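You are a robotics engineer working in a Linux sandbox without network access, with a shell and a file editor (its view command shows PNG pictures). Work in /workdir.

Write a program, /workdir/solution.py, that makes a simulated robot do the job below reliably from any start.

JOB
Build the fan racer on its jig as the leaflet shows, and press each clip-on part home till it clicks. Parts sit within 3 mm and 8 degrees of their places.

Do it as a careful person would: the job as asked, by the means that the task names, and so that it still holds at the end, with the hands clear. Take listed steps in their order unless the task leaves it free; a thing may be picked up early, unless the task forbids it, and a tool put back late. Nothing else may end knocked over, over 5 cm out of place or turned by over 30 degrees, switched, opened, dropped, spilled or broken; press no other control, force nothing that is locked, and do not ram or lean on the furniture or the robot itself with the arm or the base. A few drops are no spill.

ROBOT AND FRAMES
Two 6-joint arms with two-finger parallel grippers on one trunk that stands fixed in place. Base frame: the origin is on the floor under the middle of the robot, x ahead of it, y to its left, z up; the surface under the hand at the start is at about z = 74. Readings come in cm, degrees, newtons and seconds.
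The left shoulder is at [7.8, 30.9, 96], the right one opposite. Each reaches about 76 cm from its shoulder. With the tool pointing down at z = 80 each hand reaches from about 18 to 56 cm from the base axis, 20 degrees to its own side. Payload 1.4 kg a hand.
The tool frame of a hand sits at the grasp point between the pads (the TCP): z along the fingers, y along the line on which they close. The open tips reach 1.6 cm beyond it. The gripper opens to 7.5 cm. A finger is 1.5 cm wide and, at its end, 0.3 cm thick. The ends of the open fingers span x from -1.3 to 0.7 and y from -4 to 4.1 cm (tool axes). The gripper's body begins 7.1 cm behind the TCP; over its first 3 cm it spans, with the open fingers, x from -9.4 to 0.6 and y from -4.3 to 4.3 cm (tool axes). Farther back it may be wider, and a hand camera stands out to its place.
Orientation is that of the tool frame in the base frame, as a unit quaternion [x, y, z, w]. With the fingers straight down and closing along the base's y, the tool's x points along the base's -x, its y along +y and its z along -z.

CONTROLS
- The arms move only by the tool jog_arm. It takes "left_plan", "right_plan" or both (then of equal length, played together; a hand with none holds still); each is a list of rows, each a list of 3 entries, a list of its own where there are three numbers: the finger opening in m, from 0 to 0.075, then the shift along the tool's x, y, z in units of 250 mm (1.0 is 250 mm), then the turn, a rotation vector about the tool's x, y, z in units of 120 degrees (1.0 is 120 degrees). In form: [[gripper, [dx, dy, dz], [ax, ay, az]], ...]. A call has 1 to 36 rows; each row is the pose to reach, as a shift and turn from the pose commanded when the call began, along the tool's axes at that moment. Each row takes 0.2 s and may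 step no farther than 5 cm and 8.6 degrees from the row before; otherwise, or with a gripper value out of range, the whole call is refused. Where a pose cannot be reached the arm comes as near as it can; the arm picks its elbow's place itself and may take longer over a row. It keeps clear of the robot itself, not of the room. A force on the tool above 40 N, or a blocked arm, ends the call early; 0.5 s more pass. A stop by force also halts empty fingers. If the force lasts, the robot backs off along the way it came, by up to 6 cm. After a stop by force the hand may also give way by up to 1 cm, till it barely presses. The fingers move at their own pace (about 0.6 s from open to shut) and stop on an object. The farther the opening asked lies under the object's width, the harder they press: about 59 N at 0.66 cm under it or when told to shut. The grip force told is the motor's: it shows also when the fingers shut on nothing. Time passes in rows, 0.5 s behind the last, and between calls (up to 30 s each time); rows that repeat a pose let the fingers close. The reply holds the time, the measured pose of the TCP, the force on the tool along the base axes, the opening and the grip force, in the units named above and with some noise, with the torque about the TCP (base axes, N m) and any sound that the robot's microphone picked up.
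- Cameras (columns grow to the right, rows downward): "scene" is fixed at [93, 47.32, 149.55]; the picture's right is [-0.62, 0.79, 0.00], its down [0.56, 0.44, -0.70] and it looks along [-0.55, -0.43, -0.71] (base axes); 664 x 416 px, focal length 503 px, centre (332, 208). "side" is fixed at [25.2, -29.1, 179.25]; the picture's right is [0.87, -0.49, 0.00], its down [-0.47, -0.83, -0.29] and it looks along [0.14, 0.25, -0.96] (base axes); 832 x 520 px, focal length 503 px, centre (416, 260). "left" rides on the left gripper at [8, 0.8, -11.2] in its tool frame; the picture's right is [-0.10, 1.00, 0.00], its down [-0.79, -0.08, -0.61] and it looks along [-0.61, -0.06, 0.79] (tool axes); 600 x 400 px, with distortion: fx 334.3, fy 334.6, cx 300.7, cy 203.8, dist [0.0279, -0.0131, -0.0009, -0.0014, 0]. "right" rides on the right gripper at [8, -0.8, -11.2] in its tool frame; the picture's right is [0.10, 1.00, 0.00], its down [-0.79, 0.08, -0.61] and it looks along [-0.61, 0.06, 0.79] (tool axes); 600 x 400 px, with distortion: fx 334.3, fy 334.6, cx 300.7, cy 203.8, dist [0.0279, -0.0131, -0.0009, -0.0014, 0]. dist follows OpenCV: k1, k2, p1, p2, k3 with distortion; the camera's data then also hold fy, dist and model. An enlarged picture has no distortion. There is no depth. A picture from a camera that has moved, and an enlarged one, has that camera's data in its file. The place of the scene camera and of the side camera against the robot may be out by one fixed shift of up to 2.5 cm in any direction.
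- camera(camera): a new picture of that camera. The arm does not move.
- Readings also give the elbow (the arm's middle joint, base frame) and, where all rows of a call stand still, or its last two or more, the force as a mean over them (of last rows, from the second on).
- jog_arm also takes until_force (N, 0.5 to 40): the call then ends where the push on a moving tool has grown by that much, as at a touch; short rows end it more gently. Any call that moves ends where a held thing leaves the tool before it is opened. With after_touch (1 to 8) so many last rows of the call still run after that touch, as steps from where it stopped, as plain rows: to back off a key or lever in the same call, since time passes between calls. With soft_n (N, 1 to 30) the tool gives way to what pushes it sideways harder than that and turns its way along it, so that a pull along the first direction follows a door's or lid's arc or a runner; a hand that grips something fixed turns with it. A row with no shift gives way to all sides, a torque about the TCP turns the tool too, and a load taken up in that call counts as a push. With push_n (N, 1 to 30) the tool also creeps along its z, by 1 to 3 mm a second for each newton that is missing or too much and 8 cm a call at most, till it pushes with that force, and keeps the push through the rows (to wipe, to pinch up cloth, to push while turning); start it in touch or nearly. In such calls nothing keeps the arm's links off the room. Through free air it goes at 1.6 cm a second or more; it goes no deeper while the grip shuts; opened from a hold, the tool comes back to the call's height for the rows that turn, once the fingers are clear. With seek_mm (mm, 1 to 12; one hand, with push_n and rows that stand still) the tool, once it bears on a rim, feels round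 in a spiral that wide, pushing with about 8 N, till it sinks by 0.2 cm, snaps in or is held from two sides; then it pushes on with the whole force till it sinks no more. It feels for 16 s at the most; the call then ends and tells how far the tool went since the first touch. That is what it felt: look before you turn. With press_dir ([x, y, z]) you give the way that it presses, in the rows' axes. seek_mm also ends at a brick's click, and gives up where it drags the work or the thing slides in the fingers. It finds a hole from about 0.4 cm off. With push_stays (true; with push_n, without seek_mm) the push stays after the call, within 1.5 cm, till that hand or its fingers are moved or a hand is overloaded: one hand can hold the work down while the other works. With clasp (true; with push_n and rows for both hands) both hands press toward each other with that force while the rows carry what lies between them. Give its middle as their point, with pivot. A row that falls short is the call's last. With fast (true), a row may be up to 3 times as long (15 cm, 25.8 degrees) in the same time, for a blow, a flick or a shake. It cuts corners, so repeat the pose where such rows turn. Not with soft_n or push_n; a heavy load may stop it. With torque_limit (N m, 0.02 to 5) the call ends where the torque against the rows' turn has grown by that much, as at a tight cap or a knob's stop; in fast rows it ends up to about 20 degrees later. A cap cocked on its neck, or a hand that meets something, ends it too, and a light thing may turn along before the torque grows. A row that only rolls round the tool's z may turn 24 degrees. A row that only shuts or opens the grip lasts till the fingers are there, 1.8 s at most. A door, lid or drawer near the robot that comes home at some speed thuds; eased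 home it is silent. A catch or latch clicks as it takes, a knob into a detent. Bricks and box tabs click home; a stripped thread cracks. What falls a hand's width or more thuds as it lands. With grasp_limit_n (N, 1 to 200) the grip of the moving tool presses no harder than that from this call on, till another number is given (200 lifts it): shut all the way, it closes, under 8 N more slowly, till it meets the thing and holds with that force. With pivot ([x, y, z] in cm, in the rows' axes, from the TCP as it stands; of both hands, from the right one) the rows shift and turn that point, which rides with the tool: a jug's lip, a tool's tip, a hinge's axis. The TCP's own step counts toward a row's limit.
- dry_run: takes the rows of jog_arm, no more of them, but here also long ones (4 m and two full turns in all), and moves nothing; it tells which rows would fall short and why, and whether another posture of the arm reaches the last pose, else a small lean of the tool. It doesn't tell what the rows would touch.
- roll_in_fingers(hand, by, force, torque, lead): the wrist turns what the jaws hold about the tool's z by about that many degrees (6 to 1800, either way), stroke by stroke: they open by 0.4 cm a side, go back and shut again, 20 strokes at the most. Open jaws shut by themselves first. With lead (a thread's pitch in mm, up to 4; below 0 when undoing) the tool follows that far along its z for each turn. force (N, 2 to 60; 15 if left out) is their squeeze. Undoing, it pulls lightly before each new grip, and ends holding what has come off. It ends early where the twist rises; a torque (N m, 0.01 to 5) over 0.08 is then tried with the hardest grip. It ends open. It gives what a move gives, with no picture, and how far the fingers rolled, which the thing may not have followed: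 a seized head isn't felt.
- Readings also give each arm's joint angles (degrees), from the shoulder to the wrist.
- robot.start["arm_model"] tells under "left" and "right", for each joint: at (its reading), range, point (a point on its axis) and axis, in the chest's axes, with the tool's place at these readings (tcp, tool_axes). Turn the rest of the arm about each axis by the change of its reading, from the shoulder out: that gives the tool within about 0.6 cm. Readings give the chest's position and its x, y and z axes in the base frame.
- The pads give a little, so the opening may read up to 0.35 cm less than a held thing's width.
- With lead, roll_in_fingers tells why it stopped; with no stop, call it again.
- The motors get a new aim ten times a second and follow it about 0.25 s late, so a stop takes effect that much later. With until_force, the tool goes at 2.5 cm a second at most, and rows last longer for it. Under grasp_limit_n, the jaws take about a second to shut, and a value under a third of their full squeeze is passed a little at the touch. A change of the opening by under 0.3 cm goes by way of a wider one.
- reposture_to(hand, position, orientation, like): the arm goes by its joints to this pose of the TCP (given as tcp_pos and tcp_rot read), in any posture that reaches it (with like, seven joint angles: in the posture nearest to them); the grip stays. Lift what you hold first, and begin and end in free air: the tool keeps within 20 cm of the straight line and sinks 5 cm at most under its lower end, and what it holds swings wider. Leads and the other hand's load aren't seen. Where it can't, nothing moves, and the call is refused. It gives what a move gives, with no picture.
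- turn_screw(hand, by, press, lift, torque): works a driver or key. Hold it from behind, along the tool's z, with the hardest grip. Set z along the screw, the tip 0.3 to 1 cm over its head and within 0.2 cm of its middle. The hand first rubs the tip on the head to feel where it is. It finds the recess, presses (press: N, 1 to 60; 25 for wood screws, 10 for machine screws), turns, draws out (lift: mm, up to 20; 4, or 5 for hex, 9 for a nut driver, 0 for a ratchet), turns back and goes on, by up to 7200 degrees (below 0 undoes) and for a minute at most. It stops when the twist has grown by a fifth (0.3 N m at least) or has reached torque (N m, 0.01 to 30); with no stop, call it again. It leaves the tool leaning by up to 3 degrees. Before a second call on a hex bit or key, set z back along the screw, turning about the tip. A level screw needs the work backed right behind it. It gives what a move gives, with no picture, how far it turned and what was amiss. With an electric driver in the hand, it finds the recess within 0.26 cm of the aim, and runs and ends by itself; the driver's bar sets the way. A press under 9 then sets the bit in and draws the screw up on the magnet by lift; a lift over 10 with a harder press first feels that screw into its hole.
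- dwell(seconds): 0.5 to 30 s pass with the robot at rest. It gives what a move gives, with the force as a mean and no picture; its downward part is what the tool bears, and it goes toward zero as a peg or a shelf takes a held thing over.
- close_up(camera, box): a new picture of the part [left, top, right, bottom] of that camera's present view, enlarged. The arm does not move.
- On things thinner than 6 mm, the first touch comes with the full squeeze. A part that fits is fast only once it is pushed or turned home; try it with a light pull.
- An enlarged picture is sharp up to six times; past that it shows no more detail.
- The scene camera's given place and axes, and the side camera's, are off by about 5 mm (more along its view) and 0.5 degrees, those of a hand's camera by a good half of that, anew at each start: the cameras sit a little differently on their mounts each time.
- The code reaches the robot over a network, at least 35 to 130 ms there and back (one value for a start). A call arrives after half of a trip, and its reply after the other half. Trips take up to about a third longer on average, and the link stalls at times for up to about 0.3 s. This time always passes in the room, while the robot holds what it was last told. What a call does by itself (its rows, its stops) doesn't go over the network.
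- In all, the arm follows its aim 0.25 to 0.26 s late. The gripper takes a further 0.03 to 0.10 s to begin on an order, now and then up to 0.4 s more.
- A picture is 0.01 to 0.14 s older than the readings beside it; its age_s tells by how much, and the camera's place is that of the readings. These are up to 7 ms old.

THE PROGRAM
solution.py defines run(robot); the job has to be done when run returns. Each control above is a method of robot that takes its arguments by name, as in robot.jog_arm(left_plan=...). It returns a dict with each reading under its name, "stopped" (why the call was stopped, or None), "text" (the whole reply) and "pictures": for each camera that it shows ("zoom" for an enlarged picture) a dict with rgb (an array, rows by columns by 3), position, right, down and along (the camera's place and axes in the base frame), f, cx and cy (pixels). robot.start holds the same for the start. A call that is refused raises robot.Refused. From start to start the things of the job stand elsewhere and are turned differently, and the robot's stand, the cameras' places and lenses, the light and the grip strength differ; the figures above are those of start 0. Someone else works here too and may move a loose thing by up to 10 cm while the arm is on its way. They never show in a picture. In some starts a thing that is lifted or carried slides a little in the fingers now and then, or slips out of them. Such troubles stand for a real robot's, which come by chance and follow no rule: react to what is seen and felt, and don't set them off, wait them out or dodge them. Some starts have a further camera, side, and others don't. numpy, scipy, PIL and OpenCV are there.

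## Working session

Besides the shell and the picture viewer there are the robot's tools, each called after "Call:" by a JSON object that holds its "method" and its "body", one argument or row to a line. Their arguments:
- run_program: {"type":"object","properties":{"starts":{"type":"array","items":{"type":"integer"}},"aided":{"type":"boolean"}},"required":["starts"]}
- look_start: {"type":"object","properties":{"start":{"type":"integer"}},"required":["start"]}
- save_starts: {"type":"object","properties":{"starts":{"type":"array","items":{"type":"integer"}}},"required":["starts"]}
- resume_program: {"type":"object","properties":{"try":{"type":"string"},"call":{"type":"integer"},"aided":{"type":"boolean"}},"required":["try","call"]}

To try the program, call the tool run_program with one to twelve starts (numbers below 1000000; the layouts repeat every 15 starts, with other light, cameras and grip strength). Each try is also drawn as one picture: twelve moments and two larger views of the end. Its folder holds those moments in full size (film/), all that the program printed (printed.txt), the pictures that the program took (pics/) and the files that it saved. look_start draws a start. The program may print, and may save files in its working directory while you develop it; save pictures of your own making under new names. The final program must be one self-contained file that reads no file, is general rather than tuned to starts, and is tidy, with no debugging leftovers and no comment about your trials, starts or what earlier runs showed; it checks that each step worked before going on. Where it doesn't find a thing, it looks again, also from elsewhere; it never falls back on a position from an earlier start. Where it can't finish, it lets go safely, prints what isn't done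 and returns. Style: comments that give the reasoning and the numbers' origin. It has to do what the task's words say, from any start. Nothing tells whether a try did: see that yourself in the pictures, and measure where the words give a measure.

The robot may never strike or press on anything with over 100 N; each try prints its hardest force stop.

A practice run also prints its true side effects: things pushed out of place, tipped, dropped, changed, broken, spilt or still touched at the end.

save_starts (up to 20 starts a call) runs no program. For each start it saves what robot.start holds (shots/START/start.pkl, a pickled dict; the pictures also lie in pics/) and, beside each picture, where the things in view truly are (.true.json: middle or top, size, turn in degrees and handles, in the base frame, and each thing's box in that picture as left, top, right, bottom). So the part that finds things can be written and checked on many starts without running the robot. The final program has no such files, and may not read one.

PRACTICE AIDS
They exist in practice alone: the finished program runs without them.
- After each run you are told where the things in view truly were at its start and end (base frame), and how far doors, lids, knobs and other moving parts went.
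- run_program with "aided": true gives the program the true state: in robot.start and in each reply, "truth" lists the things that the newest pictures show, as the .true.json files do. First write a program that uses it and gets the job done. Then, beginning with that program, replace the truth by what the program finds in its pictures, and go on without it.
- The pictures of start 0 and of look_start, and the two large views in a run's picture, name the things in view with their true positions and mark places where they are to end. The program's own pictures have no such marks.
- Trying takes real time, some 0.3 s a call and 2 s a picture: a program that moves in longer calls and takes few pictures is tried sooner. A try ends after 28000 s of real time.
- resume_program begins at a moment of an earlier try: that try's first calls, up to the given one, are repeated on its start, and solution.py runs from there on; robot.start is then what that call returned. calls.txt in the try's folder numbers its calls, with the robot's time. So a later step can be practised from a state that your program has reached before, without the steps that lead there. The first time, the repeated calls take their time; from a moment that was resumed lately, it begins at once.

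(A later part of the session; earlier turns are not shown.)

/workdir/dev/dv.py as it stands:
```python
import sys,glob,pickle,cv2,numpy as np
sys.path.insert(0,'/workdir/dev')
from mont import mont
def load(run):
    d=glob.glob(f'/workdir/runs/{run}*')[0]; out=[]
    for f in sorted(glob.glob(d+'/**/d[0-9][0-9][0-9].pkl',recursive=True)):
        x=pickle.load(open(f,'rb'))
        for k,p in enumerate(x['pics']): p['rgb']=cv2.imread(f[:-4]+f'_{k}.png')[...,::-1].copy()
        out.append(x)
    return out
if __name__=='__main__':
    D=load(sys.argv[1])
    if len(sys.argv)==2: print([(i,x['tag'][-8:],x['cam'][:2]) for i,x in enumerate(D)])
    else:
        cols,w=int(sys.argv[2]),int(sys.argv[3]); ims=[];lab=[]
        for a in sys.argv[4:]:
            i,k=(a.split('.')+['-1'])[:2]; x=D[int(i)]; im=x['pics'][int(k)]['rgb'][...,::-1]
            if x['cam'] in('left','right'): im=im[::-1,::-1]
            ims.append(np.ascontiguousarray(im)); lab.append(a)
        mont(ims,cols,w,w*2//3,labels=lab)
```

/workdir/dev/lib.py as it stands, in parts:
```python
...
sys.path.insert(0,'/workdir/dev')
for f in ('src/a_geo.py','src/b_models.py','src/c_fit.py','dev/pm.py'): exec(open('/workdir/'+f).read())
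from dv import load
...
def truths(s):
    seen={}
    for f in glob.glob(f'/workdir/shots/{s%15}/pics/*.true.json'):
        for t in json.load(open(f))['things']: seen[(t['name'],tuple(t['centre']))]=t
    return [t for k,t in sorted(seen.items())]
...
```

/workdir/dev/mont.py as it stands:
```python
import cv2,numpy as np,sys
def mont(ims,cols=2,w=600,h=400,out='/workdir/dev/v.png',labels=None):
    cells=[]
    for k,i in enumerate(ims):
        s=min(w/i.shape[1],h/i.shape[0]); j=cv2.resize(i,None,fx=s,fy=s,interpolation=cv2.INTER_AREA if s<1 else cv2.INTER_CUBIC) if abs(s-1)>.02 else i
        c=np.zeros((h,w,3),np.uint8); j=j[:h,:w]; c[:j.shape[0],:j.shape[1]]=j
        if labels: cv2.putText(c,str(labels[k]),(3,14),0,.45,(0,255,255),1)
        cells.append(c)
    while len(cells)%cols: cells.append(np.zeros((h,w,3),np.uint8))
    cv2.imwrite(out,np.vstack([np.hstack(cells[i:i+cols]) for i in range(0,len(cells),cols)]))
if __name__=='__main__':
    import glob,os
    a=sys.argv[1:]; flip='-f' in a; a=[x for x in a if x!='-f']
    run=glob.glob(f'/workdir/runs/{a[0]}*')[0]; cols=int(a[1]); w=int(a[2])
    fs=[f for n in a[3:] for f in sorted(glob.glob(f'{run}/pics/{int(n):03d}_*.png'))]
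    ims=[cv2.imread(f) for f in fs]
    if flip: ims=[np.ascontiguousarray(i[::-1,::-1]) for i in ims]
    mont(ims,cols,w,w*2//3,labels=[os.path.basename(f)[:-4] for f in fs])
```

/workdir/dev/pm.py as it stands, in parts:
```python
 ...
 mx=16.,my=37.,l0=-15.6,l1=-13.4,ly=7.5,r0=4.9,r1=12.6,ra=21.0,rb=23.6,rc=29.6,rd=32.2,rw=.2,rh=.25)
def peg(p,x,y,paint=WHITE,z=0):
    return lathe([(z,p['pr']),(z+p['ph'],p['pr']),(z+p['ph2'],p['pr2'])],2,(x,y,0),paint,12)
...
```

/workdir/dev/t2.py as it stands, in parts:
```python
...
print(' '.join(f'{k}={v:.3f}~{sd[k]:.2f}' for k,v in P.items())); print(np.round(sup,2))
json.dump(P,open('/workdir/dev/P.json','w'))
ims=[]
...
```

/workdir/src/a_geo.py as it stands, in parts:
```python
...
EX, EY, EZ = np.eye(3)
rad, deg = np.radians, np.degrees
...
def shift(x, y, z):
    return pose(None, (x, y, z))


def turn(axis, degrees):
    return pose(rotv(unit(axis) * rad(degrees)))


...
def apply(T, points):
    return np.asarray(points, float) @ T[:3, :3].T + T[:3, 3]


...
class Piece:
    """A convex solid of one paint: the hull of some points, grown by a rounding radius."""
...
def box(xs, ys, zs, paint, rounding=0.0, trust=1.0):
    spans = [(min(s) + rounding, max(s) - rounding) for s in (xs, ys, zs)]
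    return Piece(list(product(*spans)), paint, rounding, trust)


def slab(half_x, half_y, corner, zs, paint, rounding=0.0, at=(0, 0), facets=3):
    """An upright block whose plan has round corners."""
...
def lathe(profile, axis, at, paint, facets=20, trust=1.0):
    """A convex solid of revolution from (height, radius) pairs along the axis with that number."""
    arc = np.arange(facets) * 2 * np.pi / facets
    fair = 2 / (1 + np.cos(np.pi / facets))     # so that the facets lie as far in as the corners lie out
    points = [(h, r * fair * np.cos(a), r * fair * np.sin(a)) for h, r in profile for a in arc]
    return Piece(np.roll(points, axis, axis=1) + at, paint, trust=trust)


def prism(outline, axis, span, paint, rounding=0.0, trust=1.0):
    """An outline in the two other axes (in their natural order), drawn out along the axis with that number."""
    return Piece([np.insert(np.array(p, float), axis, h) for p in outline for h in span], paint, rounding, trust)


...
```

View /workdir/dev/v1.png

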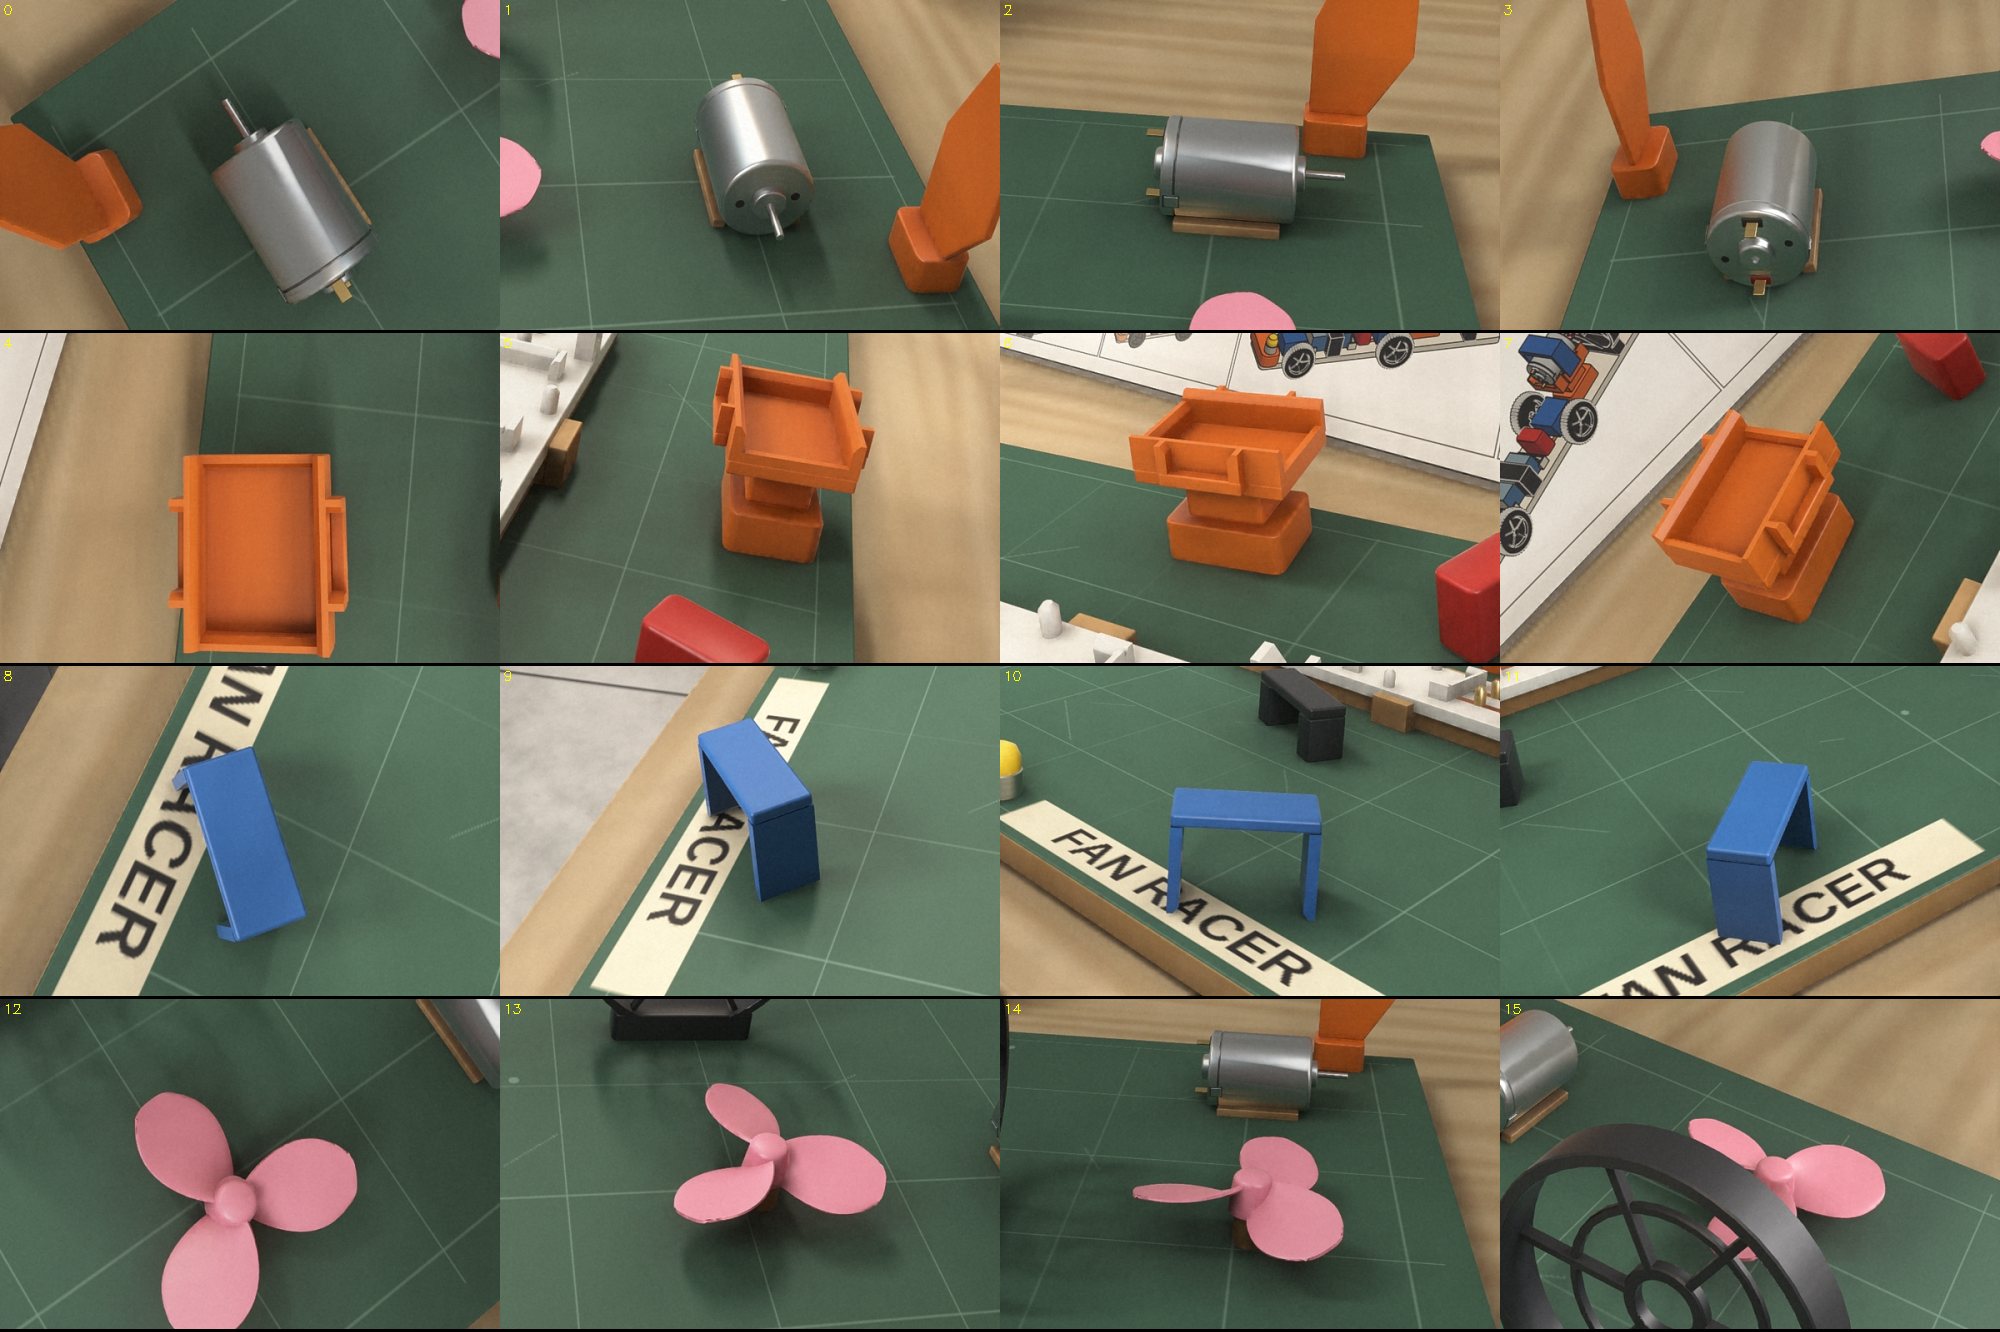

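View /workdir/dev/v2.png

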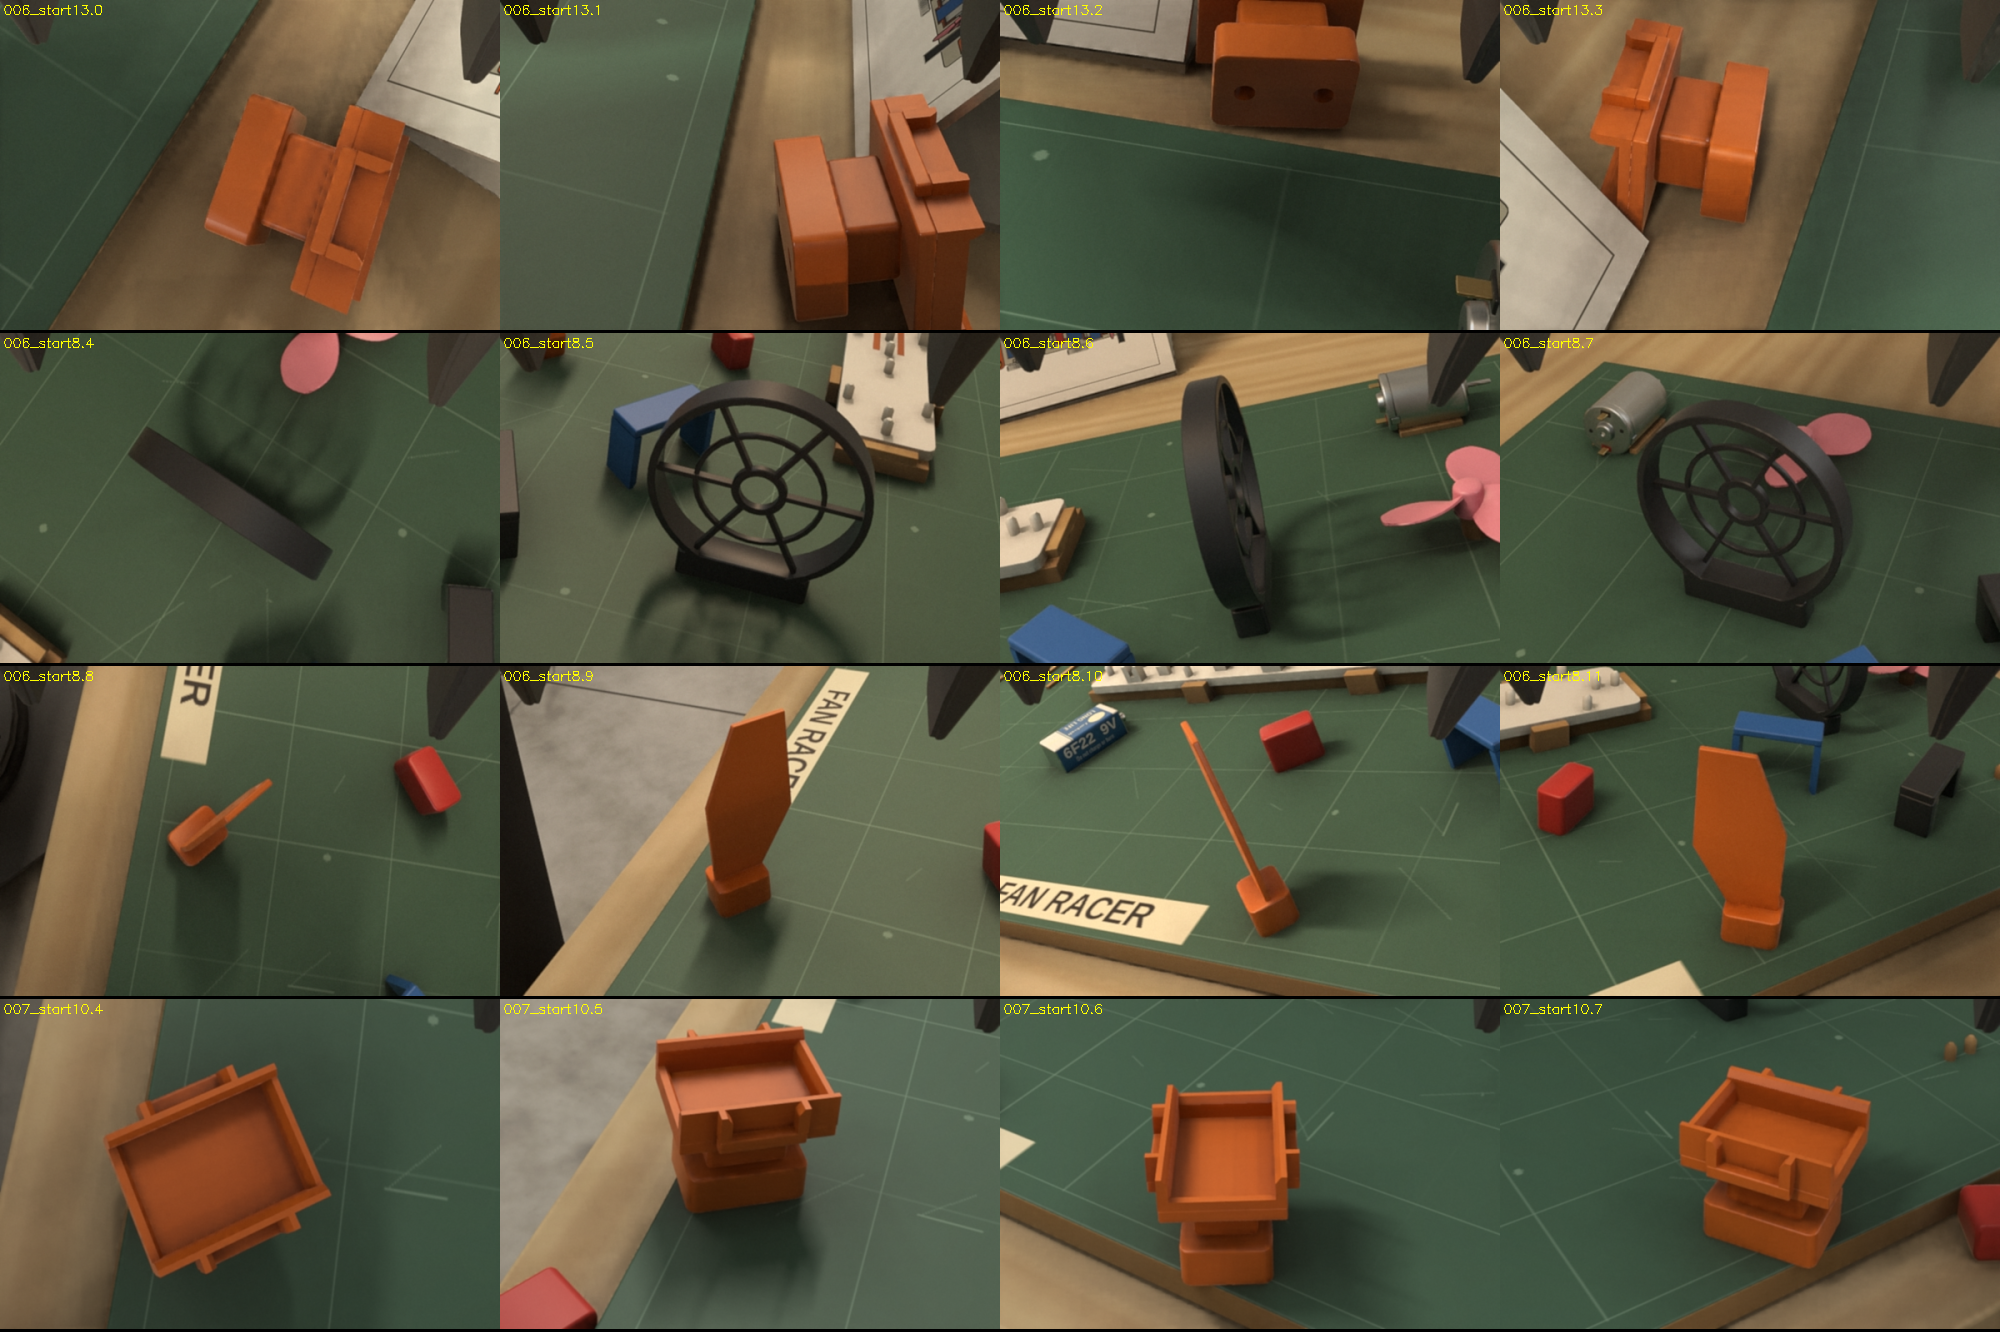

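```bash
cd /workdir; python - <<'E'
import json
P=json.load(open('dev/P.json'))
s=open('dev/pm.py').read()
s=s.replace("def peg(p,x,y","P.update(json.load(open('/workdir/dev/P.json')))\ndef peg(p,x,y",1)
s+='''
Q=dict(
wheels=dict(r=1.9,y0=2.75,y1=3.6,ar=.15,ch=.06),
battery=dict(x0=-2.4,x1=2.05,y=1.32,h=1.74,b0=-1.15,b1=1.68,tx=2.4,ty=.63,tr=.3,tr2=.4),
keeper=dict(x=1.4,y=1.4,h=1.5,g=.3,gh=.85),
bumper=dict(x=1.2,y=2.9,c=.9,h=1.4,py=1.9,pr=.24,ph=.45,ph2=.62,pr2=.12),
lamp=dict(r=.72,h=.85,r1=.68,z1=1.05,r2=.64,z2=1.3,r3=.5,z3=1.58,r4=.25,z4=1.77,z5=1.82),
strap=dict(x=.8,y=2.45,h=2.2,yi=1.4,hi=1.8),
jumper=dict(x=.7,y=1.3,h=2.,c=.3),
pylon=dict(bx=1.7,by=1.2,bh=1.15,nx=1.15,ny=.85,nh=2.45,t0=-2.45,t1=2.05,ty=1.7,th=2.85,wt=.3,wh=4.,wv=3.6,wtt=.12,et=.28,eh=3.45,ev=3.2,ett=.12,lc=-.2,ll=1.2,ly=2.1,l0=2.55,l1=2.85,ei=.95,ej=3.75,ek=3.45),
clamp=dict(x=.9,y=2.1,h=3.,hi=2.65,yi=1.75),
motor=dict(r=1.35,x0=-1.9,x1=1.9,br=.4,b0=-2.15,b1=2.15,sr=.115,s1=3.4,tz=.85,tx=-2.3,tw=.16),
propeller=dict(hr=.48,h0=0,h1=.8,h2=1.,hr2=.28,z=.5,a=0.,**{f'{k}{i}':v for i,row in enumerate(((.4,.2,-.2,.2,-.2),(1.,.62,-.62,.3,-.3),(1.6,.88,-.88,.33,-.33),(2.2,.95,-.95,.3,-.3),(2.8,.78,-.78,.22,-.22),(3.35,.3,-.3,.08,-.08))) for k,v in zip('ruvpq',row)}),
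guard=dict(x=.6,R=3.9,Ri=3.62,z=4.5,fy=2.45,fh=1.2,fx=.6,sx=.4,sw=.08,m1=2.15,m0=1.98,i1=.9,i0=.68,sa=0.),
fin=dict(x=1.05,y=.8,h=1.2,c=.3,t=.17,ax=-.8,bx=.8,cx=2.,cz=3.6,dx=2.35,dz=7.4,ex=.3,ez=7.2,fx=-.85,fz=4.),
)
try:
    for k,v in json.load(open('/workdir/dev/Q.json')).items(): Q[k].update({a:b for a,b in v.items() if a in Q[k]})
except FileNotFoundError: pass
def m_wheels(p):
    r,c=p['r'],p['ch']
    return [lathe([(s*p['y0'],r-c),(s*(p['y0']+c),r),(s*(p['y1']-c),r),(s*p['y1'],r-c)],1,(0,0,1.9),BLACK,24) for s in(-1,1)]+[lathe([(-p['y0'],p['ar']),(p['y0'],p['ar'])],1,(0,0,1.9),STEEL,12)]
def m_battery(p):
    y,h=p['y'],p['h']
    return [box((p['x0'],p['x1']),(-y,y),(0,h),PRINT,.1),box((p['x0']+.03,p['b0']),(-y+.03,y-.03),(h-.12,h+.004),WHITE,.05),box((p['b1'],p['x1']-.03),(-y+.03,y-.03),(h-.12,h+.004),WHITE,.05),
       box((p['x1']-.1,p['x1']+.004),(-y+.1,y-.1),(.1,h-.1),BLACK,trust=0),box((p['x0']-.004,p['x0']+.1),(-y+.1,y-.1),(.1,h-.1),CHROME,trust=0)]+[lathe([(p['x1'],r),(p['tx'],r)],0,(0,s*p['ty'],h/2),STEEL,8,.3) for s,r in((-1,p['tr']),(1,p['tr2']))]
def m_keeper(p):
    x,y=p['x'],p['y']
    return [box((-x,x),(-y,y),(p['gh'],p['h']),BLUE,.06)]+[box((s*p['g'],s*x),(-y,y),(0,p['gh']+.1),BLUE,.06) for s in(-1,1)]
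def m_bumper(p):
    h=p['h']
    return [slab(p['x'],p['y'],p['c'],(0,h),ORANGE,.06)]+[lathe([(h,p['pr']),(h+p['ph'],p['pr']),(h+p['ph2'],p['pr2'])],2,(0,s*p['py'],0),ORANGE,12) for s in(-1,1)]
def m_lamp(p):
    return [lathe([(0,p['r']),(p['h'],p['r'])],2,(0,0,0),CHROME),lathe([(p['h'],p['r1'])]+[(p[f'z{i}'],p[f'r{i}']) for i in(1,2,3,4)]+[(p['z5'],.03)],2,(0,0,0),YELLOW)]
def m_strap(p,paint=BLACK):
    x,y=p['x'],p['y']
    return [box((-x,x),(-y,y),(p['hi'],p['h']),paint,.05)]+[box((-x,x),(s*p['yi'],s*y),(0,p['hi']+.1),paint,.05) for s in(-1,1)]
def m_clamp(p): return m_strap(p,BLUE)
def m_jumper(p): return [slab(p['x'],p['y'],p['c'],(0,p['h']),RED,.1)]
def m_pylon(p):
    g=p.get; t0,t1,ty,th=g('t0'),g('t1'),g('ty'),g('th')
    L=[slab(g('bx'),g('by'),.25,(0,g('bh')),ORANGE,.06,facets=2),box((-g('nx'),g('nx')),(-g('ny'),g('ny')),(g('bh')-.1,g('nh')+.1),ORANGE,.08),box((t0,t1),(-ty,ty),(g('nh'),th),ORANGE)]
    for s in(-1,1):
        L.append(prism([(s*(ty-u),z) for u,z in((0,th),(0,g('wh')),(g('wtt'),g('wh')),(g('wt'),g('wv')),(g('wt'),th))],0,(t0,t1),ORANGE))
        e=t1 if s>0 else t0
        L.append(prism([(e-s*u,z) for u,z in((0,th),(0,g('eh')),(g('ett'),g('eh')),(g('et'),g('ev')),(g('et'),th))],1,(-ty+g('wt'),ty-g('wt')),ORANGE))
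        L.append(box((g('lc')-g('ll'),g('lc')+g('ll')),(s*ty,s*g('ly')),(g('l0'),g('l1')),ORANGE))
        for t in(-1,1):
            L.append(prism([(g('lc')+t*u,z) for u,z in((g('ll'),g('l1')),(g('ll'),g('ej')),(g('ll')-.08,g('ej')),(g('ei'),g('ek')),(g('ei'),g('l1')))],1,(s*ty,s*g('ly')),ORANGE))
    return L
def m_motor(p):
    r=p['r']; at=(0,0,1.35)
    return [lathe([(p['x0'],r-.06),(p['x0']+.06,r),(p['x1']-.06,r),(p['x1'],r-.06)],0,at,STEEL,24),lathe([(p['b0'],p['br']),(p['b1'],p['br'])],0,at,STEEL,12),lathe([(p['b1'],p['sr']),(p['s1'],p['sr'])],0,at,STEEL,10)]+[box((p['tx'],p['x0']),(-p['tw'],p['tw']),(1.35+s*p['tz']-.02,1.35+s*p['tz']+.02),BRASS,trust=.5) for s in(-1,1)]
def m_propeller(p):
    L=[lathe([(p['h0'],p['hr']),(p['h1'],p['hr']),(p['h2'],p['hr2'])],2,(0,0,0),PINK,14)]
    for k in range(3):
        T=turn(EZ,120*k+deg(p['a']))
        for i in range(5):
            L.append(Piece(apply(T,[(p[f'r{j}'],p[f'{a}{j}'],p['z']+p[f'{b}{j}']+t) for j in(i,i+1) for a,b in('up','vq') for t in(-.03,.03)]),PINK))
    return L
def ring(r0,r1,xs,z,n,trust=1.,skip=()):
    f=2/(1+np.cos(np.pi/n))
    return [prism([(f*r*np.sin(a),z-f*r*np.cos(a)) for r in(r0,r1) for a in((k-.5)*2*np.pi/n,(k+.5)*2*np.pi/n)],0,xs,BLACK,trust=trust) for k in range(n) if k not in skip]
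def m_guard(p):
    x,z=p['x'],p['z']; xs=(p['sx'],x)
    L=[box((-p['fx'],p['fx']),(-p['fy'],p['fy']),(0,p['fh']),BLACK,.04)]+ring(p['Ri'],p['R'],(-x,x),z,30)+ring(p['m0'],p['m1'],xs,z,16,.5)+ring(p['i0'],p['i1'],xs,z,10,.5)
    for k in range(6):
        a=rad(60*k)+p['sa']; d,n=np.array([np.cos(a),np.sin(a)]),np.array([-np.sin(a),np.cos(a)])
        L.append(prism([r*d+w*n+(0,z) for r in(p['i1'],p['Ri']) for w in(-p['sw'],p['sw'])],0,xs,BLACK,trust=.5))
    return L
def m_fin(p):
    h=p['h']
    return [slab(p['x'],p['y'],p['c'],(0,h),ORANGE,.06,facets=2),prism([(p['ax'],h-.05),(p['bx'],h-.05)]+[(p[k+'x'],p[k+'z']) for k in'cdef'],1,(-p['t'],p['t']),ORANGE)]
def model(k,p=None): return globals()['m_'+k](p or Q[k])
KEY={'wheel set':'wheels','battery':'battery','keeper':'keeper','bumper':'bumper','lamp':'lamp','strap':'strap','jumper':'jumper','pylon':'pylon','clamp':'clamp','motor':'motor','propeller':'propeller','guard':'guard','fin':'fin'}
def kind(name): return next(v for k,v in KEY.items() if name.endswith(k))
def tpose(t):
    c=np.vstack([q.corners for q in model(kind(t['name']))]); mid=(c.min(0)+c.max(0))/2
    return shift(*t['centre'])@turn(EZ,t['yaw'])@shift(*-mid)
'''
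open('dev/pm.py','w').write(s)
E
python - <<'E'
exec(open('/workdir/dev/lib.py').read())
for s in (0,2,8,10,13):
    print(s)
    for t in truths(s): print('  ',t['name'],t['centre'],t['size'] if s==0 else '',t['yaw'],t.get('tilt'),t.get('foot_top_z'))
E
```

```text
0
   axle keeper [36.0, 27.9, 75.9] [2.8, 2.8, 1.5] 4.0 0 [75.2, 76.7]
   axle keeper [39.1, 5.2, 75.9] [2.8, 2.8, 1.5] -171.0 0 [75.2, 76.7]
   battery strap [35.7, 17.7, 76.3] [1.6, 4.9, 2.2] -119.0 0 [75.2, 77.4]
   bumper [63.0, 11.9, 76.2] [2.4, 5.8, 2.0] 43.0 0 [75.2, 77.2]
   fan guard [50.0, -22.0, 79.4] [1.2, 7.8, 8.4] -90.0 0 [75.2, 83.6]
   marker lamp [46.2, 20.2, 76.1] [1.5, 1.4, 1.8] -173.0 0 [75.2, 77.0]
   marker lamp [47.9, 0.7, 76.1] [1.5, 1.4, 1.8] 125.0 0 [75.2, 77.0]
   motor clamp [49.6, -37.7, 76.1] [1.8, 4.2, 3.0] 34.0 17 [74.0, 78.1]
   motor pylon [69.1, -25.8, 76.0] [4.5, 4.2, 4.0] 158.0 0 [74.0, 78.0]
   pink propeller [51.2, -30.0, 76.7] [5.8, 6.2, 1.0] -90.0 0 [76.2, 77.2]
   power jumper [49.7, 4.2, 76.2] [1.4, 2.6, 2.0] -106.0 0 [75.2, 77.2]
   racer battery [46.4, 15.6, 76.0] [4.8, 2.6, 1.7] -143.0 0 [75.2, 76.9]
   racer motor [60.5, -30.8, 76.6] [2.7, 2.7, 5.7] -180.0 90 [75.2, 77.9]
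   racer wheel set [35.4, 36.5, 76.6] [3.8, 7.2, 3.8] 177.0 11 [74.0, 79.1]
   racer wheel set [43.2, 37.4, 76.6] [3.8, 7.2, 3.8] 122.0 11 [74.0, 79.1]
   tail fin [40.3, -45.3, 74.5] [3.4, 1.6, 7.4] 179.0 96 [73.3, 75.7]
2
   axle keeper [38.8, 30.0, 75.9]  -76.0 0 [75.2, 76.7]
   axle keeper [43.8, 32.2, 75.9]  29.0 0 [75.2, 76.7]
   battery strap [43.1, 5.4, 76.3]  155.0 0 [75.2, 77.4]
   bumper [27.5, 15.8, 75.0]  -10.0 0 [74.0, 76.0]
   fan guard [45.0, -22.0, 79.4]  -90.0 0 [75.2, 83.6]
   marker lamp [31.1, 8.9, 76.1]  -170.0 0 [75.2, 77.0]
   marker lamp [44.3, 37.9, 74.9]  -167.0 0 [74.0, 75.8]
   motor clamp [32.4, -1.4, 76.7]  43.0 0 [75.2, 78.2]
   motor pylon [58.9, 3.6, 77.2]  97.0 0 [75.2, 79.2]
   pink propeller [46.2, -30.0, 76.7]  -90.0 0 [76.2, 77.2]
   power jumper [57.8, -4.3, 76.2]  67.0 0 [75.2, 77.2]
   racer battery [31.7, -19.3, 76.0]  -121.0 0 [75.2, 76.9]
   racer motor [55.5, -30.8, 76.6]  -180.0 90 [75.2, 77.9]
   racer wheel set [38.0, 39.9, 76.6]  179.0 11 [74.0, 79.1]
   racer wheel set [53.2, 38.2, 76.6]  127.0 11 [74.0, 79.1]
   tail fin [60.1, -34.3, 78.9]  -92.0 0 [75.2, 82.6]
8
   axle keeper [32.7, 14.5, 75.9]  -39.0 0 [75.2, 76.7]
   axle keeper [39.2, 38.7, 75.4]  -34.0 20 [74.0, 76.7]
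   battery strap [35.1, -22.1, 76.3]  -152.0 0 [75.2, 77.4]
   bumper [47.3, 38.3, 75.5]  -90.0 36 [74.0, 77.0]
   fan guard [45.0, -22.0, 79.4]  -90.0 0 [75.2, 83.6]
   marker lamp [40.1, 26.7, 76.1]  170.0 0 [75.2, 77.0]
   marker lamp [58.5, 17.3, 76.1]  -177.0 0 [75.2, 77.0]
   motor clamp [40.2, -16.7, 76.7]  141.0 0 [75.2, 78.2]
   motor pylon [33.3, -36.0, 77.2]  36.0 0 [75.2, 79.2]
   pink propeller [46.2, -30.0, 76.7]  -90.0 0 [76.2, 77.2]
   power jumper [41.4, -6.6, 76.2]  37.0 0 [75.2, 77.2]
   racer battery [42.5, 9.1, 76.0]  -21.0 0 [75.2, 76.9]
   racer motor [55.5, -30.8, 76.6]  -180.0 90 [75.2, 77.9]
   racer wheel set [30.9, 32.5, 76.6]  95.0 11 [74.0, 79.1]
   racer wheel set [57.9, 10.5, 77.1]  110.0 0 [75.2, 79.0]
   tail fin [32.4, -9.9, 78.9]  49.0 0 [75.2, 82.6]
10
   axle keeper [36.9, 2.7, 75.9]  153.0 0 [75.2, 76.7]
   axle keeper [44.6, 29.9, 75.9]  157.0 0 [75.2, 76.7]
   battery strap [32.3, 36.9, 74.8]  -177.0 90 [74.0, 75.6]
   bumper [52.2, 41.2, 76.2]  10.0 0 [75.2, 77.2]
   fan guard [50.0, -17.0, 79.4]  -90.0 0 [75.2, 83.6]
   marker lamp [36.2, 15.5, 76.1]  112.0 0 [75.2, 77.0]
   marker lamp [64.2, 1.1, 76.1]  42.0 0 [75.2, 77.0]
   motor clamp [64.8, 8.2, 76.7]  106.0 0 [75.2, 78.2]
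   motor pylon [36.2, -10.9, 77.2]  32.0 0 [75.2, 79.2]
   pink propeller [51.2, -25.0, 76.7]  -90.0 0 [76.2, 77.2]
   power jumper [32.9, -17.6, 74.7]  -27.0 90 [74.0, 75.4]
   racer battery [58.1, -13.7, 76.0]  -100.0 0 [75.2, 76.9]
   racer motor [60.5, -25.8, 76.6]  -180.0 90 [75.2, 77.9]
   racer wheel set [46.0, 44.9, 76.5]  -151.0 16 [73.7, 79.4]
   racer wheel set [57.9, 39.3, 77.1]  -171.0 0 [75.2, 79.0]
   tail fin [46.4, -33.8, 77.7]  162.0 0 [74.0, 81.4]
13
   axle keeper [36.1, 29.3, 75.9]  179.0 0 [75.2, 76.7]
   axle keeper [57.1, 5.8, 75.9]  28.0 0 [75.2, 76.7]
   battery strap [43.6, 5.1, 76.3]  149.0 0 [75.2, 77.4]
   bumper [27.6, 27.0, 75.0]  13.0 0 [74.0, 76.0]
   fan guard [45.0, -27.0, 79.4]  -90.0 0 [75.2, 83.6]
   marker lamp [43.0, 27.2, 76.1]  113.0 0 [75.2, 77.0]
   marker lamp [63.3, 19.9, 74.9]  -179.0 0 [74.0, 75.8]
   motor clamp [35.1, -40.7, 76.7]  -84.0 0 [75.2, 78.2]
   motor pylon [65.2, -29.1, 75.8]  -78.0 74 [73.2, 78.4]
   pink propeller [46.2, -35.0, 76.7]  -90.0 0 [76.2, 77.2]
   power jumper [31.3, 14.7, 76.2]  -29.0 0 [75.2, 77.2]
   racer battery [44.9, 20.5, 76.0]  -46.0 0 [75.2, 76.9]
   racer motor [55.5, -35.8, 76.6]  -180.0 90 [75.2, 77.9]
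   racer wheel set [49.9, 27.7, 77.1]  -123.0 28 [74.5, 79.7]
   racer wheel set [61.7, 26.6, 76.6]  89.0 13 [73.8, 79.3]
   tail fin [39.0, -21.6, 78.9]  -115.0 0 [75.2, 82.6]
```

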